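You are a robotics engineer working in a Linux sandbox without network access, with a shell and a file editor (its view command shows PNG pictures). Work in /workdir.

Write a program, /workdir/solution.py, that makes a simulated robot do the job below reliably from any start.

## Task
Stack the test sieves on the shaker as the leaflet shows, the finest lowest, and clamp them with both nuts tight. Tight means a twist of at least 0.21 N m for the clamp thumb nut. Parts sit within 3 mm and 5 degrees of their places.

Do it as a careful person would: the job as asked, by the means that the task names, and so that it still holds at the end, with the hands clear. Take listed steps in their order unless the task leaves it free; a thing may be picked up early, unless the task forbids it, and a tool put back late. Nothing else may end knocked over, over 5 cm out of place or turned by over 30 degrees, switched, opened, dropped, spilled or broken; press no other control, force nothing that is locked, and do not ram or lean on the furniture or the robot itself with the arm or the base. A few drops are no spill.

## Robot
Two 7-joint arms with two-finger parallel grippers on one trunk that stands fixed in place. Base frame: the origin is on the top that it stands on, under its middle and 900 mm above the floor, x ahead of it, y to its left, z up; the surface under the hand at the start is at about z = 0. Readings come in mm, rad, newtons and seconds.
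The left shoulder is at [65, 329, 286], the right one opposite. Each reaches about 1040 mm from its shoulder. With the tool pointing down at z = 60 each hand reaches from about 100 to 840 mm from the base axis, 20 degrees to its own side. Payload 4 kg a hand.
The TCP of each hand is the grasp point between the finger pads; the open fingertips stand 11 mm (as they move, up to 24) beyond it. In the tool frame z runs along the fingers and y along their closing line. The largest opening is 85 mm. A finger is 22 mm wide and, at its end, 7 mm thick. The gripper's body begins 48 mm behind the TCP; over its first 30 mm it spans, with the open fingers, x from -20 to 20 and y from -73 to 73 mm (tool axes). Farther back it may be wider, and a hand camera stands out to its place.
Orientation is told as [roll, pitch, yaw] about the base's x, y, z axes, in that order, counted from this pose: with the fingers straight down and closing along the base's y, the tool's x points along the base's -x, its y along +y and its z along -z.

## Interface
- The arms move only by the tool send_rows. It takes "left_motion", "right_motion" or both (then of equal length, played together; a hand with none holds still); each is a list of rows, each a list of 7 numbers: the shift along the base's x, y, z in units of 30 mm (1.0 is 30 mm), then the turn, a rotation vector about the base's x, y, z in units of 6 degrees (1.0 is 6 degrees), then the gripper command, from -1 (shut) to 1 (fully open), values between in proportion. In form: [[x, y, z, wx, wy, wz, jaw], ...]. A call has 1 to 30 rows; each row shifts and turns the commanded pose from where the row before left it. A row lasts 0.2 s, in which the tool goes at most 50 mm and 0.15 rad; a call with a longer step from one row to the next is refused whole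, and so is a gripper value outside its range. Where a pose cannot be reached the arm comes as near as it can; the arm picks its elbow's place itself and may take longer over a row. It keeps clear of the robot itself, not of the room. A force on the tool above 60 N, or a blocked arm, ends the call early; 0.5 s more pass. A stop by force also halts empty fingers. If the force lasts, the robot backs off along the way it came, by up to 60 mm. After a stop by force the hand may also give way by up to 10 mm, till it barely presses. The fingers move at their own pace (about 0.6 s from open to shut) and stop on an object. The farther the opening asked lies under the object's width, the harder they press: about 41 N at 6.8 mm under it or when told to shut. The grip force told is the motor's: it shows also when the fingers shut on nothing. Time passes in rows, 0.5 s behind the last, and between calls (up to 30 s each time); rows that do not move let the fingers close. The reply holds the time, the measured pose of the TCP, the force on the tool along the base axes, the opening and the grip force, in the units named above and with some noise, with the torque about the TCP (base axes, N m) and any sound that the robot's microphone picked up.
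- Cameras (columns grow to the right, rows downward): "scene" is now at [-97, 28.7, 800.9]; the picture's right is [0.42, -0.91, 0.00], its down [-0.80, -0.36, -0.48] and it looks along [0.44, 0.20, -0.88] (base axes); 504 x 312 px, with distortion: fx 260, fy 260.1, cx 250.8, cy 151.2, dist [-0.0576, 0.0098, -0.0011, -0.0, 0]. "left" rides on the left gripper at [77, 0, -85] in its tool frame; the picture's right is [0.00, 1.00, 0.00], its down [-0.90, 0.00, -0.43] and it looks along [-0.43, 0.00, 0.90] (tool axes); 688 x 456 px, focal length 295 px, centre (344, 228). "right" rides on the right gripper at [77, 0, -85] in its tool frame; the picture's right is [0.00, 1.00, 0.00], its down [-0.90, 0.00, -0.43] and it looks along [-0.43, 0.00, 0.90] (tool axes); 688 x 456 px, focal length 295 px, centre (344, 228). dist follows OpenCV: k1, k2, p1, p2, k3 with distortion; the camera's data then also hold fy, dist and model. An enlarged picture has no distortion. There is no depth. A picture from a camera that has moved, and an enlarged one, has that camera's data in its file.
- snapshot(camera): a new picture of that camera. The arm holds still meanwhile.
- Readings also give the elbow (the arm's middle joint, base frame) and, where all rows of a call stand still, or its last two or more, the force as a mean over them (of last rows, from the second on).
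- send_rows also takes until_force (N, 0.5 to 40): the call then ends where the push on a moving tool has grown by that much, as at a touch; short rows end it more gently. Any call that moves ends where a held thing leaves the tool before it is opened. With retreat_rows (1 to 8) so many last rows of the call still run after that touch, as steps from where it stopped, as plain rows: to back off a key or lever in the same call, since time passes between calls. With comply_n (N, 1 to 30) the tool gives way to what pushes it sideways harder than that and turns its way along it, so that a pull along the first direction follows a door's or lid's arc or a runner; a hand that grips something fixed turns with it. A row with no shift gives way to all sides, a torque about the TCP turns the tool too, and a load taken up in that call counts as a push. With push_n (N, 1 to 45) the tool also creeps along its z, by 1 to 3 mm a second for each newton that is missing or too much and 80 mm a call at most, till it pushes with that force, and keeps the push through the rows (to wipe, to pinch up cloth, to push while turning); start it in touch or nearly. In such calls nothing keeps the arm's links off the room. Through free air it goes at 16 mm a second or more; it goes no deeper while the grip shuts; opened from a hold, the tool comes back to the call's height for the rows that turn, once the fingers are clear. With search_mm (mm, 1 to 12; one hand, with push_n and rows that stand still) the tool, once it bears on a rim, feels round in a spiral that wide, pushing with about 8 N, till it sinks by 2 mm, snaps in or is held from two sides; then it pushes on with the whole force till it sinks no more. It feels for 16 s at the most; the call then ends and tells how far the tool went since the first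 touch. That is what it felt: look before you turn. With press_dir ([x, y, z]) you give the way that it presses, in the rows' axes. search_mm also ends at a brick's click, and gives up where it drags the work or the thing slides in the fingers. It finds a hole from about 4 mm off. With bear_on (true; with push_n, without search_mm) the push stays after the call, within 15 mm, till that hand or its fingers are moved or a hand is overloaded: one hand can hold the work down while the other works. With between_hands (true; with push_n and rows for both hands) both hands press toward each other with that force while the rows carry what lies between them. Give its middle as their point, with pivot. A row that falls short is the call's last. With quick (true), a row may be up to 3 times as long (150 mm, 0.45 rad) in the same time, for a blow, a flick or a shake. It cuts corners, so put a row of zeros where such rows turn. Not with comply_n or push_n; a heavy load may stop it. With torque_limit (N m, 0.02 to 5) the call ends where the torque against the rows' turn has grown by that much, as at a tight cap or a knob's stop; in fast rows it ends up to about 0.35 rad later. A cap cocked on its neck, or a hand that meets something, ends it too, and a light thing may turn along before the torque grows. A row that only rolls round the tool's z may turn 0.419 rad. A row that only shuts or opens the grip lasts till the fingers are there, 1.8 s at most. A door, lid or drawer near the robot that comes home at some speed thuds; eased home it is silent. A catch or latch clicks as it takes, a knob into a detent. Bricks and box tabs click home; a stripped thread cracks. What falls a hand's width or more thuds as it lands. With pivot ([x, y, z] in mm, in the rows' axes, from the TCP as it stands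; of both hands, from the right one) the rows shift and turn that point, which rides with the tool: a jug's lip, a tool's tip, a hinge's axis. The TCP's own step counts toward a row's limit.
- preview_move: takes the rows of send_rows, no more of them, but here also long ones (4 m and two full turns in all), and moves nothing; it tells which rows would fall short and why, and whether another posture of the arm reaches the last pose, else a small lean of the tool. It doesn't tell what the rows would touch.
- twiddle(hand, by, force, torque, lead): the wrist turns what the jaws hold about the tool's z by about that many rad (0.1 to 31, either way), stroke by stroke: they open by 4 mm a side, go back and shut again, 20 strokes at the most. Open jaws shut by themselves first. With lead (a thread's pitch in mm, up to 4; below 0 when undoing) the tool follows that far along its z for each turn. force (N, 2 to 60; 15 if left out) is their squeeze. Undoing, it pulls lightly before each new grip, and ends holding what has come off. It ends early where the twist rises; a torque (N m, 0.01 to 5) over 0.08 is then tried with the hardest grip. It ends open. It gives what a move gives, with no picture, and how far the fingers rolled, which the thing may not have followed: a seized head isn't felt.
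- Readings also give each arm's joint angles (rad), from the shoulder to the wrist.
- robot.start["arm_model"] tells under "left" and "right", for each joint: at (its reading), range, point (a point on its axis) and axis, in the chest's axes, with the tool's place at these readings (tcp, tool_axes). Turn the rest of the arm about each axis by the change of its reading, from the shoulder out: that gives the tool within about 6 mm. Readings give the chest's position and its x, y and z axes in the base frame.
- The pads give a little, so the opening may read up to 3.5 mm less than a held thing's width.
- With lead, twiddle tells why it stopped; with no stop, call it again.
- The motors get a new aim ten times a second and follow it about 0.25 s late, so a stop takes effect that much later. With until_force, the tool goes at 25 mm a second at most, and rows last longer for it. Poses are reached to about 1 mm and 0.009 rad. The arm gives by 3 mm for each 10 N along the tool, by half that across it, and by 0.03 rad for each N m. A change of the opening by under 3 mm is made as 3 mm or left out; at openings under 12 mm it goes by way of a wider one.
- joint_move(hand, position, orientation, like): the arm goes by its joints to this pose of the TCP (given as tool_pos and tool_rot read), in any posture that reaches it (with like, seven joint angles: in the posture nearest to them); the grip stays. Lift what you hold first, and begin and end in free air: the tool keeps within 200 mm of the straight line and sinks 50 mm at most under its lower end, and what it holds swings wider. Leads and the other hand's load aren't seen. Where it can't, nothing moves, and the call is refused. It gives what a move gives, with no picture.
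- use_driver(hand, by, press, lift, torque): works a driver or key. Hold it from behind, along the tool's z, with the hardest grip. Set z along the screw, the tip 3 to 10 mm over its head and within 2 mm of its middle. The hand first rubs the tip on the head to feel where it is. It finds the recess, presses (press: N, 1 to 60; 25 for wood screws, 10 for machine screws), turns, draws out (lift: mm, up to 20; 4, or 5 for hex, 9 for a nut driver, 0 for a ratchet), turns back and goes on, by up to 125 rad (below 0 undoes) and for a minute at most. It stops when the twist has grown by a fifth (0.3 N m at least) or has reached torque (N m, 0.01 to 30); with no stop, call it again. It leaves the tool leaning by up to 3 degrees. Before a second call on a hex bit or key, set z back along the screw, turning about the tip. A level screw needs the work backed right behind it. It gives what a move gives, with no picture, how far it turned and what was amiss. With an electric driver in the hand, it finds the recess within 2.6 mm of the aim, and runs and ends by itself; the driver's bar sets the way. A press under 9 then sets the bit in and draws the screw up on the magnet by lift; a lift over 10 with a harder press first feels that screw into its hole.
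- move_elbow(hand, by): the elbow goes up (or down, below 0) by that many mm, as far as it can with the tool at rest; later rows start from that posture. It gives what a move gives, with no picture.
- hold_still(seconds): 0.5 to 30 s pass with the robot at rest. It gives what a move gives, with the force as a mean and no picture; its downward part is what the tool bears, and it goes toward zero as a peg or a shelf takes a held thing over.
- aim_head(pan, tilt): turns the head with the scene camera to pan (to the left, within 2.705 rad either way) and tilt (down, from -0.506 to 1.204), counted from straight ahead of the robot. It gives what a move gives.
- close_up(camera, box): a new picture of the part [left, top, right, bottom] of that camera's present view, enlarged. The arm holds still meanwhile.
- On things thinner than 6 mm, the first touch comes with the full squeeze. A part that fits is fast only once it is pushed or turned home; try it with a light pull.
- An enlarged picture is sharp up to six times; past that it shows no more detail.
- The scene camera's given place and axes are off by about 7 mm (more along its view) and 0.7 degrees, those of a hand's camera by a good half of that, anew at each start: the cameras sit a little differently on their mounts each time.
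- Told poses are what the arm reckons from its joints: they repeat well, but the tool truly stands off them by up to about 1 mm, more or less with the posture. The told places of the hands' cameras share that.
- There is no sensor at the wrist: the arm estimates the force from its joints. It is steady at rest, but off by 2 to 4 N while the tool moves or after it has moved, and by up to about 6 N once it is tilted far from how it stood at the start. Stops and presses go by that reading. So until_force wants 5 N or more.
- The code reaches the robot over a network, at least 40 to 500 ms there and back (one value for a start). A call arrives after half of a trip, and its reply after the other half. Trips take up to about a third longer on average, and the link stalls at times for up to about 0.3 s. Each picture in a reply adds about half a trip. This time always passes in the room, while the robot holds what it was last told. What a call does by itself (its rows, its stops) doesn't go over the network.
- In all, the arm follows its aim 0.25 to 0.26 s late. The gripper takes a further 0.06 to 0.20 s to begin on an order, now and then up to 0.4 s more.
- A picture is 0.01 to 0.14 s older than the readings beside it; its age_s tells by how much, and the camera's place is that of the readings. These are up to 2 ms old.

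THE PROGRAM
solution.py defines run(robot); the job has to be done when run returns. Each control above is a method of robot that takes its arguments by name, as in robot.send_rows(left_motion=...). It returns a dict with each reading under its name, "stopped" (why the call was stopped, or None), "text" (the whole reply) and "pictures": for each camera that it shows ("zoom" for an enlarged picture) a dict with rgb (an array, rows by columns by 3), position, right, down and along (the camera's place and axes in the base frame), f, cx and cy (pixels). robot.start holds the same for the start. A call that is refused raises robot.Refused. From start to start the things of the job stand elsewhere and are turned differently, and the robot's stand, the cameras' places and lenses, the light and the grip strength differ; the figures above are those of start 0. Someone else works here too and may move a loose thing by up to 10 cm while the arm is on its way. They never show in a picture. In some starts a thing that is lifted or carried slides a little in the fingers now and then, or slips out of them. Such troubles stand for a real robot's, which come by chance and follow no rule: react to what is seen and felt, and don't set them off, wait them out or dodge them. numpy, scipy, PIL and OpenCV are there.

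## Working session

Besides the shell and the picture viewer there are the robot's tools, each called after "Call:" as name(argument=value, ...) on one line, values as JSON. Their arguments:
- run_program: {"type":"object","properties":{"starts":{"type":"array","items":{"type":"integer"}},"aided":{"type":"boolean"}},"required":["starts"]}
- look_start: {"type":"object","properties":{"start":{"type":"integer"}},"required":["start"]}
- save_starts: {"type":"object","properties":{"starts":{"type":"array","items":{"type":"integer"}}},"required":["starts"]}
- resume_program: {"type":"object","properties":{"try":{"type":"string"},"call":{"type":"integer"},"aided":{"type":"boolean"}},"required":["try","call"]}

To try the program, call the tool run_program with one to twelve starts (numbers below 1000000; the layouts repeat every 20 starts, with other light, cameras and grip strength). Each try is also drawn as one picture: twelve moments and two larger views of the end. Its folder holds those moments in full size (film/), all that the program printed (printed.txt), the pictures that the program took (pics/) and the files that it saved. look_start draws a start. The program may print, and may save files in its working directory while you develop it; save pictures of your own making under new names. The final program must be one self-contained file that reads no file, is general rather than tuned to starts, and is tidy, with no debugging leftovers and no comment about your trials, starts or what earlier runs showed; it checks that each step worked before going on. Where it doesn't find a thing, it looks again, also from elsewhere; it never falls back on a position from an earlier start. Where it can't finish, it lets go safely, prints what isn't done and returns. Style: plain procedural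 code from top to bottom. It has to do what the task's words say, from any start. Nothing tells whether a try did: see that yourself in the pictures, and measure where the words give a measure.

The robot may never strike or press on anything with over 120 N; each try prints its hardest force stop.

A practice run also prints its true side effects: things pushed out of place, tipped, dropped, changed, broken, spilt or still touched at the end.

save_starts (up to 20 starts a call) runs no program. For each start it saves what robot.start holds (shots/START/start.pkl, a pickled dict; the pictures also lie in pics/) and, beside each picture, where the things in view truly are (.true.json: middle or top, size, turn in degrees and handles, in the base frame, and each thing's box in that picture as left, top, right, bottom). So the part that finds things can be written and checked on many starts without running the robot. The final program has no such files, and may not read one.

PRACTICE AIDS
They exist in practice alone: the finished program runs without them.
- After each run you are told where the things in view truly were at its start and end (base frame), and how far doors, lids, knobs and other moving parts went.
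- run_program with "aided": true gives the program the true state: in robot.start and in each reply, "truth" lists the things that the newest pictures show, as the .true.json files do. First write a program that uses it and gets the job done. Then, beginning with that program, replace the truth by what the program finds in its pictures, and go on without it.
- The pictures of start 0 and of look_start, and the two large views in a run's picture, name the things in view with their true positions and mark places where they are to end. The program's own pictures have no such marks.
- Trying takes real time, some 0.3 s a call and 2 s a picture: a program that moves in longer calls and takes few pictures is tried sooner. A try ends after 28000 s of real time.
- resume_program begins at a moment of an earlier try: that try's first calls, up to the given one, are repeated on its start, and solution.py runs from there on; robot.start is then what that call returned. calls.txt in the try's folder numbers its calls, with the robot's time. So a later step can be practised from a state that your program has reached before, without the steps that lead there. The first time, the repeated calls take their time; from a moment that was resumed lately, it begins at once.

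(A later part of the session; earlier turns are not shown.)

```bash
cd /workdir && cat src/5_plan.py src/6_job.py; cat dev/hook.py dev/mk.sh
```

```text
# ---------------------------------------------------------------- planning

LEVEL_STEP = 4.0
STANDOFF = 110.0
LEAST_ROOM = 3
HOVER_HEIGHT = 295.0


def grips_of(name):
    """Ways to hold a thing: width, height of the middle of the grip on it, how far the fingertips go past that,
    how far they may stay back for the ground's sake, and the most that the tool may lean from the thing's axis."""
    if name in NUTS:
        return [(30, 1.5, 4.5, 4.5, 180)]
    return {'lid': [(23, 5, 4.5, 3, 10), (58, -4, 3, 4, 180)], 'bar': [(26, 0, 3, 3, 30)]}.get(name, [(58, 3, 6, 8, 180)])


def rods(w):
    R, t = w['shaker']
    return [np.r_[(t + side * ROD_OFFSET * R[:, 0])[:2], ROD_TOP] for side in (-1, 1)]


def room_map(w, without):
    """For each level and cell over the bench, the distance to the nearest obstacle but the named thing."""
    cells, heights = plane(0, MAP_STEP), w['clutter'].copy()
    things = {name: pose for name, pose in w['things'].items() if name != without}
    solids = [body(shape_of(name), pose) for name, pose in {**things, 'shaker': w['shaker']}.items()]
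    for points in solids + [w['rests']]:
        x, y = np.rint((points[:, :2] - cells[0, 0, :2]) / MAP_STEP).astype(int).T
        np.maximum.at(heights, (y.clip(0, heights.shape[0] - 1), x.clip(0, heights.shape[1] - 1)), points[:, 2])
    columns = [(rod, 6.5, ROD_TOP) for rod in rods(w)] + [(w['shoulder'][hand], 55, 400) for hand in HANDS]
    columns += [(np.zeros(3), 50, 400), (w['shaker'][1], 24, 40 + 20 * min(len(w['placed']), len(STACK)))]
    for place, radius, top in columns:
        heights = np.where(np.linalg.norm(cells[..., :2] - place[:2], axis=2) < radius, np.maximum(heights, top), heights)
    levels, below = [], 0
    for z in np.arange(0, 400, LEVEL_STEP):
        beside = cv2.distanceTransform((heights <= z).astype(np.uint8), cv2.DIST_L2, 5) * MAP_STEP
        below = np.minimum(np.minimum(beside, 60), below + LEVEL_STEP if levels else 60)
        levels.append(below.astype(np.uint8))
    return np.array(levels)


def room(rooms, points, R, t):
    """For each tool pose, the least distance from these points of the hand to an obstacle."""
    cells = (points @ np.swapaxes(R, -1, -2) + t[..., None, :] - plane(0, 500)[0, 0]) / [MAP_STEP, MAP_STEP, LEVEL_STEP]
    x, y, z = np.moveaxis(np.clip(cells + [0.5, 0.5, 0], 0, np.array(rooms.shape[::-1]) - 1).astype(int), -1, 0)
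    return rooms[z, y, x].min(-1)


def height_over_ground(w, points, R, t):
    world = points @ np.swapaxes(R, -1, -2) + t[..., None, :]
    return (world[..., 2] - BOARD_TOP * (beyond_board(w['board'], world) < 2)).min(-1)


def passable(w, hand, way, rooms, points):
    """Whether a hand can glide through these poses, all turned alike, within its limits and touching nothing."""
    R = way[0][0]
    line = np.vstack([np.linspace(a[1], b[1], int(np.linalg.norm(a[1] - b[1]) / 12) + 2) for a, b in zip(way, way[1:])])
    angles, slack = posture(w, hand, R, line)
    return slack.min() > 0 and abs(np.diff(angles, axis=0)).max() < 0.5 and room(rooms, points, R, line).min() >= LEAST_ROOM


def way_down(w, hand, way, rooms, points):
    """These poses with one at the safe height put before them, or None if there is no such way."""
    R, t = way[0]
    outward = unit((t - w['shoulder'][hand]) * [1, 1, 0])
    for shift in (0, -40, 40, -80, 80, -130, 130, -190):
        whole = [(R, t + shift * outward + UP * max(SAFE_HEIGHT - t[2], 0)), *way]
        if passable(w, hand, whole, rooms, points):
            return whole
    return None


def reaches(w, hand, point):
    return posture(w, hand, yawed(np.arange(0, 360, 30)) @ FINGERS_DOWN, np.r_[point[:2], HOVER_HEIGHT])[1].max() > 0.1


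def plan_grasp(w, name, pose, now=None):
    """The best way to take a thing: along its axis if that can be, and with room to spare. Of two about as good,
    the one like the plan that is being followed now."""
    shape, rooms, options = shape_of(name), room_map(w, name), []
    around = [0, 180] if shape is BAR else np.arange(0, 360, 12)
    spin, lean, aside = grid(around, np.arange(-170, 181, 10), [0, -6, 6]).T
    R_all = pose[0] @ yawed(spin) @ turn(np.outer(np.radians(lean), [0, 1, 0])) @ FINGERS_DOWN
    slant = angle(R_all[:, :, 2], -UP)
    for rank, (width, middle, depth, most_rise, most_lean) in enumerate(grips_of(name)):
        opening = width + 14
        points = gripper_points(opening)
        both = np.vstack([points, gripper_points(width)])
        t_all = (pose[1] + middle * pose[0][:, 2] + (depth - fingertip(width)) * R_all[:, :, 2]
                 + aside[:, None] * R_all[:, :, 0])
        for hand in HANDS:
            slack = np.minimum(posture(w, hand, R_all, t_all)[1],
                               posture(w, hand, R_all, t_all - STANDOFF * R_all[:, :, 2])[1])
            keep = (slack > 0) & (slant < 58) & (abs(lean) <= most_lean)
            R, t = R_all[keep], t_all[keep]
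            rise = np.maximum(1.5 - height_over_ground(w, both, R, t), 0)
            t = t + np.outer(rise, UP)
            free = np.min([room(rooms, points, R, t - back * R[:, :, 2]) for back in (0, 30, 70)], 0)
            cost = (np.interp(abs(lean[keep]), [0, 10, 20, 180], [0, 0.5, 1.4, 4.6]) + slant[keep] / 120 + rank
                    + abs(aside[keep]) / 15 + rise / 6 + 4 * (rise > most_rise)
                    + 6 / (free + 2.0) + 0.03 / (slack[keep] + 0.05) + 0.5 * (pose[1][1] * HANDS[hand] > 60)
                    + 2 * (not reaches(w, hand, seat_of(w, name, hand)[1])))
            for failed_hand, axes in w['failed'].get(name, []):
                cost += (failed_hand == hand) * (0.3 + (angle(np.swapaxes(R, 1, 2), axes.T).max(1) < 25))
            if now:
                cost -= 0.3 * (now['hand'] == hand) * (angle(np.swapaxes(R, 1, 2), now['grasp'][0].T).max(1) < 15)
            options += [(cost[k], hand, R[k], t[k], width, opening, points)
                        for k in np.flatnonzero(free >= LEAST_ROOM)]
    for _, hand, R, t, width, opening, points in sorted(options, key=lambda option: option[0])[:150]:
        way = way_down(w, hand, [(R, t - STANDOFF * R[:, 2]), (R, t)], rooms, points)
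        if way:
            return {'hand': hand, 'way': way[:-1], 'grasp': (R, t), 'width': width, 'opening': opening}
    raise Trouble(f'there is no room to take the {name}')


def side_view(w, name, plan):
    """A pose at the safe height from which the camera sees the thing from another side than before the grasp."""
    (R, top), point, rooms = plan['way'][0], w['things'][name][1], room_map(w, name)
    places = top + grid(span(150, 50), span(150, 50), [0])
    eyes = places + R @ CAMERA_PLACE
    local = (point - eyes) @ R @ CAMERA_AXES
    across, down = (local[:, :2] / local[:, 2:]).T
    sight = np.array([room(rooms, np.linspace(point, eye, 30)[4:], np.eye(3), np.zeros(3)) for eye in eyes])
    merit = (np.minimum(angle(eyes - point, plan['way'][-1][1] + R @ CAMERA_PLACE - point), 25)
             + np.minimum(sight, 25) - np.linalg.norm(places - top, axis=1) / 100)
    usable = ((abs(across) < 0.8) & (abs(down + 0.27) < 0.3) & (posture(w, plan['hand'], R, places)[1] > 0.05)
              & (room(rooms, gripper_points(85), R, places) > 20))
    return R, places[np.argmax(merit + 100 * usable)] if usable.any() else top


def seat_of(w, name, hand):
    """The pose in which a thing belongs; for a nut, on the tip of the free rod that is nearer to this arm."""
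    R, t = w['shaker']
    if name in NUTS:
        free = [rod for rod in rods(w) if all(np.linalg.norm(rod - used) > 30 for used in w['used_rods'])]
        return R, min(free, key=lambda rod: np.linalg.norm(rod - w['shoulder'][hand]))
    return R, np.r_[t[:2], 216 if name == 'bar' else 198 if name == 'lid' else 59 + 20 * STACK.index(name)]


def tool_for(held, seat, R):
    """The tool pose, turned as nearly like R as may be, that brings the held thing into its seat."""
    axes = R @ held['pose'][0]
    if held['name'] == 'bar':
        flip = np.sign(np.sum(axes * seat[0], 0))
        R = seat[0] * [flip[0], flip[0] * flip[2], flip[2]] @ held['pose'][0].T
    else:
        R = aligning(axes[:, 2], UP) @ R
    return R, seat[1] - R @ held['pose'][1]


def plan_placing(w, seat):
    """A way to a pose from which the camera sights the seat, with the hand so turned that it then passes between
    the rods; None if the thing is held too askew for that."""
    held = w['held']
    hand, name = held['hand'], held['name']
    if angle(held['pose'][0][:, 2], -UP) > (14 if name in NUTS else 22):
        return None
    rooms, points = room_map(w, name), gripper_points(held['width'] + 8)
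    support = seat[1][2] + (-14 if name in NUTS or name == 'bar' else -7)
    options = []
    for yaw in np.arange(0, 360, 3):
        R, t = tool_for(held, seat, yawed(yaw) @ FINGERS_DOWN)
        sight = (R, seat[1] - R @ [*((42, 55) if name == 'bar' else (77, 0)), HOVER_HEIGHT - seat[1][2]])
        slack = posture(w, hand, R, np.array([t, sight[1]]))[1].min()
        if slack > 0 and (points @ R[2]).min() + t[2] > support + 0.5:
            options.append((10 / (room(rooms, points, R, t) + 1.0) + 0.05 / (slack + 0.05), R, t, sight))
    for _, R, t, sight in sorted(options, key=lambda option: option[0]):
        way = way_down(w, hand, [sight, (R, np.r_[t[:2], HOVER_HEIGHT]), (R, t)], rooms, points)
        if way:
            return way[:2]
    return None


def plan_setting_down(w):
    """A way to a free place on the board, and the tool pose that puts the held thing down there most upright."""
    held = w['held']
    hand, shape = held['hand'], shape_of(held['name'])
    rooms, points = room_map(w, held['name']), gripper_points(held['width'] + 14)
    thing = shape['points'] @ held['pose'][0].T + held['pose'][1]
    points = np.vstack([points, thing])
    places = grid(span(260, 20), span(80, 20), [0]) @ w['board'][0].T + w['board'][1]
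    ring = np.vstack([yawed(np.arange(0, 360, 20))[:, :, 0] * radius for radius in (0, 20, 40)]) + 2 * UP
    free = room(rooms, ring, np.eye(3), places)
    places = places[np.argsort(-np.minimum(free, 45.0) + abs(places[:, 1]) / 20)[:40:4]]
    R_all = np.array([tool_axes(roll, pitch, yaw) for roll in (0, -45, 45) if shape is BAR or not roll
                      for pitch in range(-55, 56, 5) for yaw in range(0, 360, 30)])
    tilt = angle(R_all @ held['pose'][0][:, 2], UP)
    options = []
    for rank, place in enumerate(places):
        t_all = place - R_all @ held['pose'][1]
        t_all[:, 2] -= height_over_ground(w, points, R_all, t_all)
        slack = posture(w, hand, R_all, t_all)[1]
        cost = tilt / 20 + angle(R_all[:, :, 2], -UP) / 60 + 0.03 / (abs(slack) + 0.05) + rank / 20
        options += [(cost[k], R_all[k], t_all[k]) for k in np.flatnonzero(slack > 0)]
    for _, R, t in sorted(options, key=lambda option: option[0])[:300]:
        way = way_down(w, hand, [(R, t + 20 * UP - 70 * R[:, 2]), (R, t + 20 * UP), (R, t)], rooms, points)
        if way:
            return way[:-1], way[-1]
    raise Trouble(f"there is no free place to set the {held['name']} down")


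# ---------------------------------------------------------------- the steps of the job

SURVEY = [((415, -200, 330), (0, 20, -5)), ((350, -60, 330), (25, 15, -20)), ((310, -380, 330), (0, 20, -90)),
          ((230, -150, 340), (0, 20, -180)), ((280, -60, 340), (25, 10, -180)), ((330, -170, 340), (0, 20, -270)),
          ((330, -140, 340), (0, -10, -270))]
GOOD_FIT = 0.22
TIGHTENING_TORQUE = 0.33
THREAD_PITCH = 1.25
TIGHT_NUT_HEIGHT = 228.5


def look_around(w):
    """Views of the bench from both hands, each time from somewhat other places."""
    views = []
    offset = yawed(140 * w['surveys']) @ [25.0 * bool(w['surveys']), 0, 0] + [0, 30, 0]
    w['surveys'] += 1
    for hand in sorted(HANDS, key=w['parked'].get):
        back_out(w, hand)
        set_jaw(w, hand, 85)
        side = HANDS[hand]
        for (x, y, z), (roll, pitch, yaw) in SURVEY:
            try:
                go(w, hand, [(tool_axes(side * roll, pitch, side * yaw), offset + [x, side * y, z])])
                views.append(look(w, hand))
            except Trouble as trouble:
                print('One view is left out:', trouble)
    return views


def survey(w):
    """Find the board, the shaker, all that is still loose, and whatever else stands in the way."""
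    views = look_around(w)
    if not w['white']:
        w['mount'] = calibrate(views)
        views = [mount_view(view, w['mount'][view['hand']]) for view in views]
        w['board'] = find_board(views)
        w['white'] = {hand: board_white([view for view in views if view['hand'] == hand], w['board']) for hand in HANDS}
    for view in views:
        view['white'] = w['white'][view['hand']]
    board, cells = w['board'], plane(0, MAP_STEP)
    (R, t), quality = find_shaker(views, board)
    if quality < GOOD_FIT:
        raise Trouble('the shaker is not to be seen')
    w['shaker'], w['things'] = (yawed(np.degrees(np.arctan2(R[1, 0], R[0, 0]))), t), {}
    beside_shaker = footprints({'shaker': w['shaker']}, 2)
    stacked = {name: seat_of(w, name, None) for name in w['placed'] if name not in NUTS}
    stacked.update({f'rod {k}': (R, rod) for k, rod in enumerate(w['used_rods'])})
    for name in [*SIEVE_HUES, 'bar', 'lid', 'pan', *NUTS]:
        if name in w['placed']:
            continue
        free = footprints(w['things'], 2)
        points = likely_places(name, views, BOARD_TOP, free * beside_shaker * np.clip(1.3 - beyond_board(board, cells) / 250, 0, 1))
        if name in w['handled']:
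            for level in (46, max([46] + [body(shape_of(below), pose)[:, 2].max() for below, pose in stacked.items()])):
                points += likely_places(name, views, level, free * (1 - beside_shaker))
            points += [seat_of(w, name, hand)[1] for hand in HANDS]
        pose = find_thing(name, views, board, points, {**stacked, **w['things']}, w['wrong'].get(name, []))
        if pose is not None:
            w['things'][name] = pose
    if 'bar' in w['things'] and not len(w['rests']):
        R, t = w['things']['bar']
        w['rests'] = grid([-43, -40, -37, 37, 40, 43], span(18, 3), [-5]) @ R.T + t
    w['clutter'] = clutter(views, board, w['things'])
    w['stale'] = False


def inspect(w, name, plan):
    """Measure a loose thing closely, from two sides, on the way to where it is thought to lie."""
    hand, shape, point = plan['hand'], shape_of(name), w['things'][name][1]
    within, views = 22 if name in w['handled'] else 14, []
    for way in ([side_view(w, name, plan)], plan['way']):
        go(w, hand, way)
        views.append(look(w, hand, point, shape['size'] + within + 4))
    (R, t), quality = locate(shape, point, views, w['board'], within)
    if quality < GOOD_FIT or likeness(name, (R, t), views) < 0.3:
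        w['wrong'].setdefault(name, []).append(point)
        w['stale'] = True
        raise Trouble(f'the {name} is not where it was seen')
    if angle(R[:, 2], UP) < 7:
< truncated lines 281-360 >
...== 'lid' else 20))
        views = [look(w, hand, base, 45)]
    starts = [(R, base + shift) for shift in grid([0, -2.5, 2.5], [0, -2.5, 2.5], [0])]
    spread = (4, 4, 0.3, 0.05, 0.05, 2 if name == 'bar' else 0.05)
    (R, found), quality = max((fit(shape, start, views, 2, spread) for start in starts), key=lambda found: found[1])
    if quality < GOOD_FIT or shape is SIEVE and likeness(w['placed'][-1], (R, found), views) < 0.3:
        w['stale'] = True
        raise Trouble(f'the seat for the {name} is not where it was seen')
    return R, t + (found - base) * [1, 1, 0]


def let_go(w, opening):
    hand, w['held'] = w['held']['hand'], None
    set_jaw(w, hand, opening)


def set_down(w):
    """Put the held thing on a free place of the board, as upright as the hand can, to take it afresh."""
    held = w['held']
    hand, name = held['hand'], held['name']
    way, (R, t) = plan_setting_down(w)
    go(w, hand, way)
    w['way_back'][hand].append(way[-1])
    feel_to(w, hand, (R, t - UP), 2)
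    R, t = compose(tool_pose(w, hand), held['pose'])
    if angle(R[:, 2], UP) < 50:
        R, t = aligning(R[:, 2], UP) @ R, np.r_[t[:2], BOARD_TOP - shape_of(name)['points'][:, 2].min()]
    w['things'][name] = R, t
    let_go(w, held['width'] + 14)
    back_out(w, hand)


def lower_into(w, seat):
    """Lower the held thing by feel, and feel round for the seat if it lands on the rim; tells whether it went in."""
    held = w['held']
    hand = held['hand']
    before, t = tool_for(held, seat, w['aim'][hand][0])
    clear = 42 if held['name'] == 'bar' else 25
    glide(w, hand, (before, t + clear * UP), 30)
    measure_held(w)
    R, t = tool_for(held, seat, before)
    if angle(R.T, before.T).max() > 5:
        return False
    glide(w, hand, (R, t + (clear - 14) * UP), 5)
    if feel_to(w, hand, (R, t - 4 * UP), 1) > 7:
        w['reply'] = w['robot'].send_rows(**{f'{hand}_motion': [[0, 0, 0, 0, 0, 0, -1]] * 5},
                                          push_n=8, search_mm=4, press_dir=[0, 0, -1])
        w['aim'][hand] = tool_pose(w, hand)
        check_hold(w)
        feel_to(w, hand, (R, np.r_[w['aim'][hand][1][:2], t[2] - 4]), 1)
        measure_held(w)
    return compose(tool_pose(w, hand), held['pose'])[1][2] < seat[1][2] + 3


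def place(w, name):
    """Put the held thing in its seat and let go; gives where it sits, or None if it has to be taken afresh."""
    held = w['held']
    hand = held['hand']
    seat = seat_of(w, name, hand)
    for _ in range(3):
        measure_held(w)
        way = plan_placing(w, seat)
        if way is None:
            break
        go(w, hand, way)
        seat = measure_seat(w, hand, name, seat)
        measure_held(w)
        R, t = tool_for(held, seat, way[-1][0])
        if angle(R.T, way[-1][0].T).max() < 5:
            hover = (R, np.r_[t[:2], HOVER_HEIGHT])
            glide(w, hand, hover)
            w['way_back'][hand] += [way[-1], hover]
            if lower_into(w, seat):
                reached = compose(tool_pose(w, hand), held['pose'])[1]
                let_go(w, held['width'] + 8)
                return seat[0], np.r_[(seat[1][:2] + reached[:2]) / 2, seat[1][2]]
        back_out(w, hand)
    return None


def check_seated(w, hand, name, seat):
    """Back off and see that a thing sits where it belongs."""
    R, t = w['aim'][hand]
    glide(w, hand, (R, t + 45 * UP), 15)
    shape = shape_of(name)
    view = look(w, hand, seat[1], shape['size'] + 10)
    (R, t), quality = max((fit(shape, shifted(seat, up * UP), [view], 2.5, (1.5, 1.5, 4, 5, 5, 1)) for up in (0, 3, 6)),
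                          key=lambda found: found[1])
    back_out(w, hand)
    if quality < GOOD_FIT:
        w['stale'] = True
        raise Trouble(f'the {name} is not to be seen in its place')
    if (abs(t - seat[1]) > [3.5, 3.5, 5]).any() or angle(R[:, 2], UP) > (8 if name in NUTS else 4):
        w['things'][name] = R, t
        raise Trouble(f'the {name} does not sit right')


def tighten(w, hand, nut):
    """With the open fingers round the nut that is at this place, turn it down its rod till it is tight."""
    R = w['aim'][hand][0]
    w['jaw'][hand] = 44
    glide(w, hand, (aligning(R[:, 2], -UP) @ R, nut + UP * (fingertip(30) - 3)), 3)
    for _ in range(7):
        w['reply'] = w['robot'].twiddle(hand=hand, by=30, lead=THREAD_PITCH, torque=TIGHTENING_TORQUE)
        w['aim'][hand] = tool_pose(w, hand)
        w['way_back'][hand] = [(w['aim'][hand][0], np.r_[nut[:2], SAFE_HEIGHT])]
        if 'torque' in (w['reply']['stopped'] or ''):
            return
    raise Trouble('the nut does not get tight')


def install(w, name):
    """Bring one thing from wherever it lies to its place; tells whether it is there now."""
    if w['held']:
        set_down(w)
    if w['stale'] or name not in w['things']:
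        survey(w)
    if name not in w['things']:
        raise Trouble(f'the {name} is not to be seen')
    pick(w, name)
    hand = w['held']['hand']
    seat = place(w, name)
    if seat is None:
        set_down(w)
        return False
    if name in NUTS:
        tighten(w, hand, seat[1])
        seat = seat[0], np.r_[seat[1][:2], TIGHT_NUT_HEIGHT]
    check_seated(w, hand, name, seat)
    if name in NUTS:
        w['used_rods'].append(seat[1])
        w['nut_hands'].append(hand)
    w['placed'].append(name)
    return True


def retighten(w):
    """Drawing down one end of the bar may have eased the other nut: try both again."""
    for hand, nut in zip(w['nut_hands'], w['used_rods']):
        turns = yawed(np.arange(0, 360, 15)) @ FINGERS_DOWN
        R = turns[posture(w, hand, turns, nut)[1].argmax()]
        go(w, hand, [(R, np.r_[nut[:2], SAFE_HEIGHT]), (R, nut + 45 * UP)])
        set_jaw(w, hand, 44)
        tighten(w, hand, nut)
        back_out(w, hand)


def recover(w, name):
    """After a trouble: put down what is held, and get the hands up."""
    if w['trying']:
        w['failed'].setdefault(name, []).append(w['trying'])
    for _ in range(2):
        try:
            if w['held']:
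                set_down(w)
            for hand in HANDS:
                back_out(w, hand)
            return
        except Trouble as trouble:
            print('While backing off:', trouble)


def run(robot):
    start = robot.start
    chest = np.array(start['chest position'], float)
    w = {'robot': robot, 'reply': start, 'lens': start['pictures'],
         'shoulder': {hand: chest + np.array(start['arm_model'][hand]['point'][0]) * [1, 1, 0] for hand in HANDS},
         'jaw': dict.fromkeys(HANDS, 85), 'parked': dict.fromkeys(HANDS, False), 'way_back': {hand: [] for hand in HANDS},
         'mount': {}, 'white': {}, 'surveys': 0, 'stale': True, 'things': {}, 'rests': np.zeros((0, 3)), 'held': None,
         'placed': [], 'used_rods': [], 'nut_hands': [], 'wrong': {}, 'failed': {}, 'handled': set(), 'trying': None}
    w['aim'] = {hand: tool_pose(w, hand) for hand in HANDS}
    steps = [*STACK, 'bar', *NUTS]
    for name in steps:
        for _ in range(8):
            w['trying'] = None
            try:
                if install(w, name):
                    break
            except Trouble as trouble:
                print('Trouble:', trouble)
                recover(w, name)
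        else:
            break
    else:
        retighten(w)
    for hand in HANDS:
        park(w, hand)
    missing = [name for name in steps if name not in w['placed']]
    print('Not done: ' + ', '.join(missing) if missing else 'The sieves are stacked and both nuts are tight.')


# ================= dev hook (practice only)
import pickle as _pk, time as _tm, traceback as _tb
np.set_printoptions(precision=1, suppress=True, linewidth=200)
_D = {'truth': None, 'fits': [], 'tiles': [], 'rec': [], 'views': []}
_log = open('log.txt', 'w')
_KIND = {'pan': 'catch pan', 'lid': 'sieve lid', 'bar': 'clamp bar', 'first nut': 'clamp thumb nut', 'second nut': 'clamp thumb nut', 'shaker': 'sieve shaker'}
def _say(*a):
    print('%6.0f' % _D['w']['reply']['time'] if 'w' in _D else '', *a, file=_log, flush=True)
_print = print
def print(*a, **k):
    _print(*a, **k)
    if 'file' not in k: _say('>>>', *a)
class _Robot:
    def __init__(s, r): s.r = r; s.start = r.start; s.Refused = r.Refused
    def __getattr__(s, n):
        def call(**k):
            out = getattr(s.r, n)(**k); _D['calls'] = _D.get('calls', 0) + 1
            if out.get('truth'):
                _D['truth'] = out['truth']
                for x in out['truth']:
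                    if x['name'] == 'sieve shaker': _D['shaker'] = x
            if n == 'twiddle' or 'search_mm' in k:
                h = k.get('hand') or ('left' if 'left_motion' in k else 'right')
                _say('   ' + n, out.get('stopped'), out[h + '_tool_pos'], out[h + '_contact_force'], out[h + '_torque'], {a: b for a, b in out.items() if not a.startswith(('left', 'right', 'chest', 'head', 'text', 'pic', 'truth', 'time', 'stopped'))})
            elif out.get('stopped') and 'until_force' not in k: _say('   stopped', out['stopped'])
            if 'sound' in out and out['sound']: _say('   sound', out['sound'])
            return out
        return call
def _true(name, t):
    c = [x for x in _D['truth'] or [] if x['name'] == _KIND.get(name, 'test sieve')]
    if not c: return ''
    x = min(c, key=lambda x: np.linalg.norm(t - x['centre']))
    return 'err %s true tilt %s' % (t - x['centre'], x.get('tilt', 0))
def _seat(name, t):
    x = _D.get('shaker')
    if not x: return ''
    c = [np.array(x['centre'])[:2] + s * 58 * yawed(x['yaw'])[:2, 0] for s in ((-1, 1) if name in NUTS else (0,))]
    return 'err %s' % min((t[:2] - p for p in c), key=np.linalg.norm)
def _tile(shape, pose, v, label, size=200):
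    R, t = pose
    c = np.array(v['rgb'].shape[1::-1]) / 2; s = v['rgb'].shape[0] / 2 * 1.1; k = 2 * s / size
    im = cv2.warpAffine(cv2.GaussianBlur(v['rgb'], (0, 0), 0.9), np.array([[k, 0, c[0] - s], [0, k, c[1] - s]]), (size, size), flags=cv2.WARP_INVERSE_MAP | cv2.INTER_LINEAR).clip(0, 255).astype(np.uint8)
    P, _, seen = outline(shape, (v['eye'] - t)[None] @ R); W = (P[0] @ R.T + t)[seen[0]]
    for u, ok in zip((project(v, W) - c + s) / k, shows(v, W)):
        if ok and 0 <= u[0] < size - 1 and 0 <= u[1] < size - 1: im[int(round(u[1])), int(round(u[0]))] = (0, 255, 0); im[int(round(u[1])), int(round(u[0])) - 1] = (0, 255, 0)
    cv2.putText(im, label, (2, 12), 0, 0.4, (0, 0, 0), 3); cv2.putText(im, label, (2, 12), 0, 0.4, (255, 255, 0), 1)
    _D['tiles'].append(im)
def _pack(v):
    d = {k: x for k, x in v.items() if k not in ('rgb', 'log', 'free')}
    d['png'] = cv2.imencode('.webp', v['rgb'].astype(np.uint8), [cv2.IMWRITE_WEBP_QUALITY, 97])[1]; d['truth'] = _D['truth']
    return d
_fit, _look, _run = fit, look, run
def fit(shape, pose, views, *a):
    r = _fit(shape, pose, views, *a); _D['fits'].append((r[1], r[0], shape, views)); return r
def look(w, *a):
    v = _look(w, *a); _D['views'].append(_pack(v)); return v
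def _state(w):
    return _pk.loads(_pk.dumps({k: x for k, x in w.items() if k not in ('robot', 'reply', 'lens', 'clutter')}))
def _wrap(fn, named, draw=True):
    f = globals()[fn]
    def g(w, *a):
        _D['w'] = w; name = named(w, *a); before = _state(w); n0 = len(_D['views']); _D['fits'] = []; res = None; c0 = _D.get('calls', 0)
        try:
            res = f(w, *a); return res
        finally:
            msg = ''
            if draw and _D['fits']:
                q, pose, shape, views = max(_D['fits'], key=lambda x: x[0])
                if fn == 'inspect' and res: pose = res
                msg = 'q %.2f at %s tilt %.1f %s' % (q, pose[1], angle(pose[0][:, 2], UP), _true(name, pose[1]) if fn != 'measure_seat' else _seat(name, pose[1]))
                for v in views: _tile(shape, pose, v, '%d %s %s %.2f' % (len(_D['rec']), fn[-5:], name[:4], q))
                if w['held'] and fn in ('measure_held', 'pick'): msg += ' held %s lean %.1f open %.1f' % (w['held']['pose'][1], angle(w['held']['pose'][0][:, 2], -UP), opening_of(w, w['held']['hand']))
                _D['rec'].append({'fn': fn, 'name': name, 'args': a, 'w': before, 'views': _D['views'][n0:], 'pose': pose, 'q': q})
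                msg = '#%d ' % (len(_D['rec']) - 1) + msg
            if fn == 'survey':
                _D['surveys'] = _D.get('surveys', []) + [{'views': _D['views'][n0:], 'w': _state(w), 'clutter': w.get('clutter')}]
                msg = ' | '.join('%s %s %.0f' % (n[:4], p[1].round(), angle(p[0][:, 2], UP)) for n, p in w['things'].items())
            if fn == 'plan_grasp' and res: msg = '%s slant %.0f lean %.0f' % (res['hand'], angle(res['grasp'][0][:, 2], -UP), angle(res['grasp'][0][:, 2], -a[1][0][:, 2]))
            if fn == 'lower_into': msg = '%s above %s F %s' % (res, w['held'] and (compose(tool_pose(w, w['held']['hand']), w['held']['pose'])[1] - a[0][1]), np.array(w['reply'][before['held']['hand'] + '_contact_force']))
            if fn == 'plan_placing': msg = 'ok' if res else 'none'
            _say('c%d' % _D.get('calls', 0), fn, name, msg); _D['fits'] = []
    globals()[fn] = g
_held = lambda w, *a: w['held']['name']
for _n, _m, _d in (('inspect', lambda w, n, *a: n, 1), ('pick', lambda w, n: n, 1), ('measure_held', _held, 1), ('measure_seat', lambda w, h, n, *a: n, 1),
                   ('check_seated', lambda w, h, n, *a: n, 1), ('survey', lambda w, *a: '', 0), ('plan_grasp', lambda w, n, *a: n, 0), ('lower_into', _held, 0),
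                   ('plan_placing', _held, 0), ('set_down', _held, 0), ('tighten', lambda w, *a: '', 0)):
    _wrap(_n, _m, _d)
if SKIP_NUTS:
    def retighten(w): pass
    def tighten(w, hand, nut):
        w['used_rods'].append(nut); w['placed'].append([n for n in NUTS if n not in w['placed']][0]); back_out(w, hand); raise _Skip()
    class _Skip(Exception): pass
    _install = install
    def install(w, name):
        try: return _install(w, name)
        except _Skip: return True
if OFFSET:
    _ms = measure_seat
    def measure_seat(w, hand, name, seat):
        R, t = _ms(w, hand, name, seat); _D['k'] = _D.get('k', 0) + 1
        return R, t + yawed(137 * _D['k']) @ [OFFSET, 0, 0]
def run(robot):
    try:
        _run(_Robot(robot))
    except Exception:
        _say(_tb.format_exc()); raise
    finally:
        T = _D['tiles']
        for i in range(0, len(T), 40):
            t = T[i:i + 40]; t = t + [np.zeros_like(t[0])] * (-len(t) % 8)
            cv2.imwrite('sheet%d.jpg' % (i // 40), np.vstack([np.hstack(t[j:j + 8]) for j in range(0, len(t), 8)])[..., ::-1], [cv2.IMWRITE_JPEG_QUALITY, 93])
        _pk.dump({'rec': _D['rec'], 'surveys': _D.get('surveys')}, open('rec.pkl', 'wb'))
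# usage: mk.sh final | full | skip
cd /workdir; cat src/*.py > solution.py
[ $1 = full ] && { echo "SKIP_NUTS, OFFSET = False, ${2:-0}"; cat dev/hook.py; } >> solution.py
[ $1 = skip ] && { echo "SKIP_NUTS, OFFSET = True, ${2:-0}"; cat dev/hook.py; } >> solution.py
python3 -c "import ast;ast.parse(open('solution.py').read())"; wc -l solution.py
```

```bash
cd /workdir && sed -n 62,165p src/6_job.py
```

```text
        w['rests'] = grid([-43, -40, -37, 37, 40, 43], span(18, 3), [-5]) @ R.T + t
    w['clutter'] = clutter(views, board, w['things'])
    w['stale'] = False


def inspect(w, name, plan):
    """Measure a loose thing closely, from two sides, on the way to where it is thought to lie."""
    hand, shape, point = plan['hand'], shape_of(name), w['things'][name][1]
    within, views = 22 if name in w['handled'] else 14, []
    for way in ([side_view(w, name, plan)], plan['way']):
        go(w, hand, way)
        views.append(look(w, hand, point, shape['size'] + within + 4))
    (R, t), quality = locate(shape, point, views, w['board'], within)
    if quality < GOOD_FIT or likeness(name, (R, t), views) < 0.3:
        w['wrong'].setdefault(name, []).append(point)
        w['stale'] = True
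        raise Trouble(f'the {name} is not where it was seen')
    if angle(R[:, 2], UP) < 7:
        R = aligning(R[:, 2], UP) @ R
    points = shape['points'] @ R.T + t
    gap = (points[:, 2] - ground(w['board'], points)).min()
    if abs(gap) < 5 and shape is not BAR:
        t = t + (t - views[1]['eye']) * gap / (views[1]['eye'][2] - t[2])
    w['things'][name] = R, t
    return R, t


def feel_to(w, hand, pose, step):
    """Go on by feel; a touch that is not felt again at once was none. Tells how far from the pose the hand stays."""
    for _ in range(4):
        before = tool_pose(w, hand)[1]
        touched = glide(w, hand, pose, step, touch=6)
        here = tool_pose(w, hand)[1]
        if not touched or np.linalg.norm(here - before) < 1.5 or np.linalg.norm(here - pose[1]) < 5:
            break
    return np.linalg.norm(here - pose[1])


def pick(w, name):
    """Take a thing: look at it from close by, come down on it by feel, look once more, and close the fingers."""
    shape = shape_of(name)
    first = plan_grasp(w, name, w['things'][name])
    w['trying'] = first['hand'], first['grasp'][0]
    pose = inspect(w, name, first)
    plan = plan_grasp(w, name, pose, first)
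    hand, (R, t) = plan['hand'], plan['grasp']
    w['trying'] = hand, R
    if hand != first['hand'] or angle(R.T, first['grasp'][0].T).max() > 16:
        go(w, hand, plan['way'])
    w['jaw'][hand], w['way_back'][hand] = plan['opening'], list(plan['way'])
    glide(w, hand, plan['way'][-1])
    glide(w, hand, (R, t - 45 * R[:, 2]))
    if feel_to(w, hand, (R, t), 5) > 3:
        w['stale'] = True
        raise Trouble(f'the fingers touched something on the way to the {name}')
    view = look(w, hand, pose[1], shape['size'] + 12)
    now, quality = fit(shape, pose, [view], 3, (3, 3, 3, 4, 4, 4))
    if quality < GOOD_FIT or likeness(name, now, [view]) < 0.3:
        w['stale'] = True
        raise Trouble(f'the {name} has been moved')
    w['handled'].add(name)
    set_jaw(w, hand, 0)
    if abs(opening_of(w, hand) - plan['width']) > 4:
        set_jaw(w, hand, plan['opening'])
        w['stale'] = True
        raise Trouble(f'the fingers did not close on the {name}')
    R_held, t_held = compose(inverse(view['tool']), now)
    w['held'] = {'name': name, 'hand': hand, 'width': plan['width'], 'pose': (R_held, t_held * [1, 0, 1])}
    del w['things'][name]
    glide(w, hand, (R, t + (35 if t[2] > 200 else 15) * UP), 15)
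    back_out(w, hand)


def measure_held(w):
    """See how the thing sits in the fingers now; it may have slid or turned between the pads."""
    held = w['held']
    shape, hand = shape_of(held['name']), held['hand']
    view = look(w, hand, compose(tool_pose(w, hand), held['pose'])[1], shape['size'] + 12)
    axes, (R, t) = view['tool'][0], compose(view['tool'], held['pose'])
    turns = turn(np.outer(np.radians(sorted(span(45, 3), key=abs)), axes[:, 1])) @ R
    ray = unit(t - view['eye'])
    shifts = np.outer(span(12, 0.7), np.cross(ray, axes[:, 1]))
    starts = [(R, t)] + [pose for depth in (-5, 0, 5, 10) for pose in spot(shape, t + depth * ray, turns, shifts, [view], 1)]
    pose, quality = max((fit(shape, start, [view], 2.5, (6, 1, 6, 2, 10, 2), axes) for start in starts),
                        key=lambda found: found[1])
    if quality < GOOD_FIT:
        raise Trouble(f"the {held['name']} cannot be made out in the fingers")
    held['pose'] = compose(inverse(view['tool']), pose)


def measure_seat(w, hand, name, seat):
    """Sight what the thing is to sit on, and give the seat's pose as this hand sees it."""
    R, t = seat
    if name in NUTS or name == 'bar':
        shape, base = ONE_TIP if name in NUTS else BOTH_TIPS, np.r_[t[:2], ROD_TOP]
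        views = [look(w, hand, tip, 16) for tip in ([base] if name in NUTS else rods(w))]
    else:
        shape, base = (SHAKER, np.r_[t[:2], 46]) if name == 'pan' else (SIEVE, t - UP * (19 if name == 'lid' else 20))
        views = [look(w, hand, base, 45)]
    starts = [(R, base + shift) for shift in grid([0, -2.5, 2.5], [0, -2.5, 2.5], [0])]
    spread = (4, 4, 0.3, 0.05, 0.05, 2 if name == 'bar' else 0.05)
    (R, found), quality = max((fit(shape, start, views, 2, spread) for start in starts), key=lambda found: found[1])
    if quality < GOOD_FIT or shape is SIEVE and likeness(w['placed'][-1], (R, found), views) < 0.3:
        w['stale'] = True
```

```bash
cd /workdir && cut -c1-200 runs/015_start58/log.txt | grep -v plan_ | head -90; ls runs/015_start58
```

```text
   114 c64 survey  200  [364. 181.  25.] 1 | 400  [ 273. -120.   21.] 3 | 600  [121. 222.  13.] 2 | 800  [ 389. -164.   26.] 2 | 1000 [284. 199.  26.] 1 | 1200 [ 278. -270.   23.] 6 | bar [199.  30.  
   167 c77 inspect pan #0 q 0.50 at [ 400.6 -274.3   25. ] tilt 0.0 err [0.6 0.7 0. ] true tilt 0
   179 c85 pick pan #1 q 0.59 at [ 400.6 -274.6   25. ] tilt 0.2 err [   0.6    0.4 -289. ] true tilt 1 held [-0.5 -0.  17. ] lean 0.2 open 57.5
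   179 c86 measure_held pan #2 q 0.46 at [ 400.3 -274.7  313.7] tilt 0.6 err [ 0.3  0.3 -0.3] true tilt 1 held [-0.5  0.1 16.9] lean 0.3 open 57.5
   189 c91 measure_seat pan #3 q 0.37 at [354.7  33.6  45.9] tilt 0.0 err [0.7 0.6]
   189 c92 measure_held pan #4 q 0.43 at [275.8  39.3 277.8] tilt 0.4 err [ 0.8  0.3 -0.2] true tilt 0 held [-0.2  0.1 16.6] lean 0.3 open 57.5
   193 c95 measure_held pan #5 q 0.45 at [353.2  35.2  83.9] tilt 0.2 err [ 0.2  0.2 -0.1] true tilt 0 held [-0.3  0.1 16.8] lean 0.3 open 57.5
   199    send_rows stopped in row 5 (right hand): it sank and bears again, or is held from two sides; the commanded pose is now the measured one [355.9, 33.2, 76.0] [0.1, -2.0, 0.8] [0.28, 0.21, 0.05
   207 c101 measure_held pan #6 q 0.48 at [355.3  33.1  58.9] tilt 0.2 err [ 0.3  0.1 -0.1] true tilt 0 held [-0.3  0.1 16.5] lean 0.7 open 57.5
   207 c101 lower_into pan True above [ 2.3 -2.2  0.5] F [ 0.  -1.9  0.8]
   214 c107 check_seated pan #7 q 0.70 at [355.3  33.2  58.7] tilt 0.2 err [ 0.3  0.2 -0.3] true tilt 0
   243 c121 inspect 200 um sieve #8 q 0.71 at [364.4 180.6  25. ] tilt 0.0 err [-0.6  0.6  0. ] true tilt 0
   256 c129 pick 200 um sieve #9 q 0.69 at [364.5 180.5  24.9] tilt 0.1 err [ 79.5 -17.5  -0.1] true tilt 0 held [ 0.5 -0.  16.2] lean 0.2 open 57.5
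   256 c130 measure_held 200 um sieve #10 q 0.59 at [363.3 181.7 314. ] tilt 0.5 err [-0.7  0.7 -0. ] true tilt 1 held [ 0.5  0.3 16.5] lean 0.4 open 57.5
   264 c134 measure_seat 200 um sieve #11 q 0.43 at [353.1  34.   59.2] tilt 0.0 err [-0.9  1. ]
   264 c135 measure_held 200 um sieve #12 q 0.56 at [276.   36.7 278.5] tilt 0.3 err [-2.  -0.3 -0.5] true tilt 0 held [ 0.2  0.3 16.7] lean 0.3 open 57.5
   270 c138 measure_held 200 um sieve #13 q 0.58 at [354.1  31.3 105.5] tilt 0.4 err [-0.9  0.3 -0.5] true tilt 1 held [ 0.5  0.3 16.5] lean 0.3 open 57.5
   275 c140 lower_into 200 um sieve True above [ 0.3 -0.1 -0.5] F [-1.5 -0.2  1.1]
   281 c146 check_seated 200 um sieve #14 q 0.74 at [353.1  32.3  78.4] tilt 1.2 err [-0.9  0.3 -0.6] true tilt 0
   308 c161 inspect 400 um sieve #15 q 0.57 at [ 273.9 -119.6   25. ] tilt 0.0 err [0.9 0.4 0. ] true tilt 0
   320 c169 pick 400 um sieve #16 q 0.67 at [ 273.3 -120.    24.7] tilt 0.4 err [-114.7   44.    -0.3] true tilt 0 held [-1.   0.  16.1] lean 0.3 open 57.5
   320 c170 measure_held 400 um sieve #17 q 0.59 at [ 273.4 -119.7  314.2] tilt 0.2 err [0.4 0.3 0.2] true tilt 0 held [-1.1  0.  16.2] lean 0.3 open 57.5
   328 c174 measure_seat 400 um sieve #18 q 0.61 at [354.3  32.6  79. ] tilt 0.0 err [ 0.3 -0.4]
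   328 c175 measure_held 400 um sieve #19 q 0.57 at [362.2 -44.8 278.3] tilt 0.1 err [ 0.2  0.2 -0.7] true tilt 0 held [-1.1  0.1 16.3] lean 0.3 open 57.5
   332 c178 measure_held 400 um sieve #20 q 0.53 at [356.   34.  122.8] tilt 0.0 err [ 1.   0.  -0.2] true tilt 1 held [-1.4  0.1 16.5] lean 0.4 open 57.5
   340    send_rows None [356.7, 33.2, 114.2] [-5.0, 2.6, 7.2] [0.26, 0.28, 0.04] {'the right tool went since the first touch': [1.5, -2.4, -4.6]}
   359 c185 measure_held 400 um sieve #21 q 0.54 at [356.7  32.8  98.6] tilt 0.4 err [ 0.7 -0.2 -0.4] true tilt 0 held [-0.8  0.  14.7] lean 0.8 open 57.3
   359 c185 lower_into 400 um sieve True above [ 0.8 -1.5  0.2] F [-6.3  2.6 10.7]
   362 c187 check_seated 400 um sieve 
   362 >>> Trouble: the right arm fell short of its aim
   473 c252 survey  400  [356.  33.  96.] 1 | 600  [121. 222.  13.] 2 | 800  [ 389. -163.   26.] 3 | 1000 [284. 199.  26.] 3 | 1200 [ 278. -270.   23.] 1 | bar [199.  31.  22.] 1 | lid [372. 306.  24.
   518 c259 inspect 400 um sieve #22 q 0.65 at [354.3  33.6  99. ] tilt 0.0 err [-1.7  0.6  0. ] true tilt 0
   529 c267 pick 400 um sieve #23 q 0.70 at [354.4  33.1  98.9] tilt 0.3 err [-0.6  0.1 19.9] true tilt 0 held [-0.1  0.  16.5] lean 0.5 open 57.3
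   529 c268 measure_held 400 um sieve #24 q 0.62 at [353.5  33.9 314. ] tilt 0.4 err [-1.5  0.9 -0. ] true tilt 0 held [-0.3  0.3 17.1] lean 0.6 open 57.3
   538 c272 measure_seat 400 um sieve #25 q 0.61 at [354.   33.5  78.9] tilt 0.0 err [-0.   0.5]
   538 c273 measure_held 400 um sieve #26 q 0.61 at [276.4  17.  277. ] tilt 0.3 err [-1.6  0.  -0. ] true tilt 1 held [-0.4  0.3 17.2] lean 0.7 open 57.3
   542 c276 measure_held 400 um sieve #27 q 0.62 at [352.4  32.4 124.1] tilt 0.3 err [-1.6  0.4  0.1] true tilt 0 held [-0.3  0.3 17.1] lean 0.6 open 57.3
   548 c278 lower_into 400 um sieve True above [ 1.5  0.3 -0.6] F [-0.8 -0.9  1.6]
   554 c284 check_seated 400 um sieve #28 q 0.75 at [352.8  33.8  98.8] tilt 1.0 err [-1.2 -0.2 -0.2] true tilt 0
   584 c300 inspect 600 um sieve #29 q 0.47 at [122.6 222.3  13. ] tilt 0.0 err [0.6 0.3 0. ] true tilt 0
   596 c308 pick 600 um sieve #30 q 0.69 at [122.2 222.   12.9] tilt 0.3 err [-162.8   24.   -12.1] true tilt 0 held [-0.1  0.  16.2] lean 0.4 open 58.0
   596 c309 measure_held 600 um sieve #31 q 0.61 at [123.1 222.3 315.1] tilt 0.6 err [ 1.1 -0.7  0.1] true tilt 1 held [ 0.4  0.1 16.2] lean 0.3 open 58.0
   602 c313 measure_seat 600 um sieve #32 q 0.64 at [354.7  33.8  99.1] tilt 0.0 err [0.7 0.8]
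   602 c314 measure_held 600 um sieve #33 q 0.59 at [277.4  22.1 278.2] tilt 0.2 err [ 0.4  0.1 -0.8] true tilt 0 held [-0.   0.1 16.6] lean 0.6 open 58.0
   606 c317 measure_held 600 um sieve #34 q 0.57 at [356.5  32.4 143.5] tilt 0.2 err [ 0.5  0.4 -0.5] true tilt 0 held [ 0.2  0.1 16.3] lean 0.5 open 58.0
   612    send_rows None [355.6, 34.5, 136.7] [-1.3, -3.0, 7.5] [0.1, 0.05, -0.05] {'the right tool went since the first touch': [-0.9, 1.4, -2.0]}
   631 c323 measure_held 600 um sieve #35 q 0.54 at [356.5  34.2 122.4] tilt 7.8 err [ 0.5  0.2 -0.6] true tilt 8 held [ 0.7  0.1 13.9] lean 7.3 open 58.0
   631 c323 lower_into 600 um sieve False above [0.2 1.3 3.8] F [ 0.4 -1.9 -0.3]
   635 c327 measure_held 600 um sieve #36 q 0.57 at [278.   22.  316.3] tilt 7.4 err [-0.  -0.  -0.7] true tilt 8 held [ 0.5  0.1 14.1] lean 7.2 open 58.0
   648 c331 measure_seat 600 um sieve #37 q 0.66 at [354.7  34.3  99. ] tilt 0.0 err [0.7 1.3]
   648 c332 measure_held 600 um sieve #38 q 0.55 at [410.8  42.3 287.7] tilt 0.7 err [-0.2  0.3 -0.3] true tilt 0 held [ 0.9  0.1 14.4] lean 6.9 open 57.5
   651 c335 measure_held 600 um sieve #39 q 0.55 at [354.6  36.7 144.4] tilt 0.2 err [-0.4 -0.3 -0.6] true tilt 1 held [ 1.   0.1 14.3] lean 6.9 open 57.5
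   656 c337 lower_into 600 um sieve True above [-0.2 -0.7  0.2] F [ 1.2 -2.5  1.6]
   662 c343 check_seated 600 um sieve #40 q 0.74 at [353.7  35.6 118.9] tilt 0.2 err [-0.3  0.6 -0.1] true tilt 0
   684 c350 inspect 800 um sieve #41 q 0.68 at [ 388.1 -164.1   25. ] tilt 0.0 err [ 0.1 -0.1  0. ] true tilt 0
   696 c358 pick 800 um sieve #42 q 0.66 at [ 387.9 -164.    24.8] tilt 0.5 err [109.9 106.   -0.2] true tilt 0 held [ 0.3  0.  16.2] lean 0.7 open 57.3
   696 c359 measure_held 800 um sieve #43 q 0.53 at [ 387.6 -164.2  314.5] tilt 1.0 err [-0.4 -0.2 -0.5] true tilt 1 held [ 0.4  0.1 16.6] lean 0.8 open 57.3
   704 c363 measure_seat 800 um sieve #44 q 0.62 at [354.2  35.8 119.1] tilt 0.0 err [0.2 2.8]
   704 c364 measure_held 800 um sieve #45 q 0.68 at [276.8  18.  270.7] tilt 0.3 err [-0.2  0.  -0.3] true tilt 1 held [ 0.2  0.1 23.1] lean 0.8 open 56.8
   708 c367 measure_held 800 um sieve #46 q 0.66 at [353.4  33.4 163.5] tilt 0.2 err [ 0.4  0.4 -0.5] true tilt 0 held [ 0.4  0.1 23. ] lean 0.5 open 56.8
   713 c369 lower_into 800 um sieve True above [0.2 0.3 0.4] F [ 0.  -0.5  1.4]
   719 c375 check_seated 800 um sieve #47 q 0.73 at [353.6  34.3 138.9] tilt 0.1 err [ 0.6  0.3 -0.1] true tilt 0
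   750 c390 inspect 1000 um sieve #48 q 0.55 at [283.9 198.7  25. ] tilt 0.0 err [-1.1  0.7  0. ] true tilt 0
   762 c398 pick 1000 um sieve #49 q 0.62 at [284.2 198.8  24.6] tilt 0.1 err [-69.8 164.8 -54.4] true tilt 0 held [-1.2  0.  16. ] lean 10.0 open 57.5
   762 c399 measure_held 1000 um sieve #50 q 0.57 at [290.8 179.9 314.6] tilt 0.5 err [-1.2 -0.1 -0.4] true tilt 0 held [-1.1  0.2 16.4] lean 9.9 open 57.5
   776 c403 measure_seat 1000 um sieve #51 q 0.72 at [351.6  34.9 139.1] tilt 0.0 err [-2.4  1.9]
   776 c404 measure_held 1000 um sieve #52 q 0.53 at [352.8 131.3 264. ] tilt 0.2 err [-1.2  0.3 -0. ] true tilt 0 held [-1.   0.3 16.3] lean 10.0 open 57.5
   781 c407 measure_held 1000 um sieve #53 q 0.49 at [353.6  35.6 183.3] tilt 0.2 err [-1.4  0.6 -0.7] true tilt 0 held [-1.   0.3 16.3] lean 9.9 open 57.5
   787    send_rows stopped in row 5 (left hand): it sank and bears again, or is held from two sides; the commanded pose is now the measured one [351.7, 36.1, 174.5] [-0.2, 0.0, 0.8] [0.05, 0.01, -0.0
   794 c413 measure_held 1000 um sieve #54 q 0.49 at [351.   34.6 158.7] tilt 0.2 err [-1.   0.6 -0.3] true tilt 0 held [-1.   0.3 16.1] lean 10.0 open 57.5
   794 c413 lower_into 1000 um sieve True above [-2.2 -1.3 -0.6] F [-0.8  0.   1. ]
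   800 c419 check_seated 1000 um sieve #55 q 0.67 at [350.8  34.2 159.2] tilt 0.5 err [-1.2  0.2  0.2] true tilt 0
   810 c427 inspect 1200 um sieve #56 q 0.76 at [ 277.2 -268.8   25. ] tilt 0.0 err [-0.8  1.2  0. ] true tilt 0
   822 c435 pick 1200 um sieve #57 q 0.70 at [ 277.2 -268.7   24.8] tilt 0.1 err [  13.2  -36.7 -288.2] true tilt 1 held [-0.2 -0.  16.4] lean 0.2 open 56.8
   822 c436 measure_held 1200 um sieve #58 q 0.56 at [ 263.6 -231.2  313.1] tilt 0.8 err [-0.4  0.8  0.1] true tilt 1 held [-0.4  0.3 16.6] lean 0.4 open 56.8
   829 c441 measure_seat 1200 um sieve #59 q 0.67 at [351.3  34.6 159.1] tilt 0.0 err [-2.7  1.6]
   829 c442 measure_held 1200 um sieve #60 q 0.52 at [396.   99.8 279.3] tilt 0.5 err [-1.   0.8  0.3] true tilt 0 held [-0.4  0.3 16.6] lean 0.4 open 56.8
   832 c445 measure_held 1200 um sieve #61 q 0.51 at [349.1  35.9 203.6] tilt 0.2 err [-0.9  0.9 -0.4] true tilt 0 held [-0.4  0.3 16.7] lean 0.4 open 56.8
   838 c447 lower_into 1200 um sieve True above [ 1.5 -1.1 -0.9] F [0.  0.6 1.1]
   846 c453 check_seated 1200 um sieve #62 q 0.73 at [350.3  35.  178.5] tilt 0.1 err [-1.7  1.  -0.5] true tilt 0
   858 c461 inspect lid #63 q 0.57 at [371.5 305.6  24. ] tilt 0.0 err [-1.5  0.6  0. ] true tilt 0
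   870 c469 pick lid #64 q 0.57 at [371.3 306.2  23.2] tilt 0.5 err [  -1.7    2.2 -277.8] true tilt 0 held [-0.1  0.  25.5] lean 0.3 open 23.7
   870 c470 measure_held lid #65 q 0.56 at [372.2 304.1 300.6] tilt 0.0 err [-1.8  0.1 -0.4] true tilt 0 held [-0.1  0.3 28.9] lean 0.3 open 23.7
   876 c474 measure_seat lid #66 q 0.68 at [350.1  34.9 179.1] tilt 0.0 err [-3.9  1.9]
   876 c475 measure_held lid #67 q 0.58 at [356.7 111.8 266.4] tilt 0.4 err [-1.3  0.8 -0.6] true tilt 0 held [-0.1  0.3 29. ] lean 0.4 open 23.7
   878 c478 measure_held lid #68 q 0.53 at [351.   33.4 222.1] tilt 0.5 err [-1.   1.4 -0.9] true tilt 0 held [-0.1  0.3 29. ] lean 0.3 open 23.7
   885    send_rows stopped in row 5 (left hand): it sank and bears again, or is held from two sides; the commanded pose is now the measured one [350.8, 33.9, 225.5] [-1.1, 0.2, -0.2] [0.0, -0.26, -0.
   894 c484 measure_held lid #69 q 0.54 at [349.9  34.2 197. ] tilt 0.4 err [-1.1  1.2 -1. ] true tilt 0 held [-0.   0.4 28.6] lean 0.5 open 23.7
   894 c484 lower_into lid True above [-0.3  0.9 -1.2] F [-1.6  0.9  3.9]
   901 c490 check_seated lid #70 q 0.67 at [349.9  34.  197.2] tilt 0.7 err [-1.1  1.  -0.8] true tilt 0
calls.txt
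film
film.png
log.txt
pics
printed.txt
rec.pkl
sheet0.jpg
sheet1.jpg
sheet2.jpg
sheet3.jpg
solution.py
```

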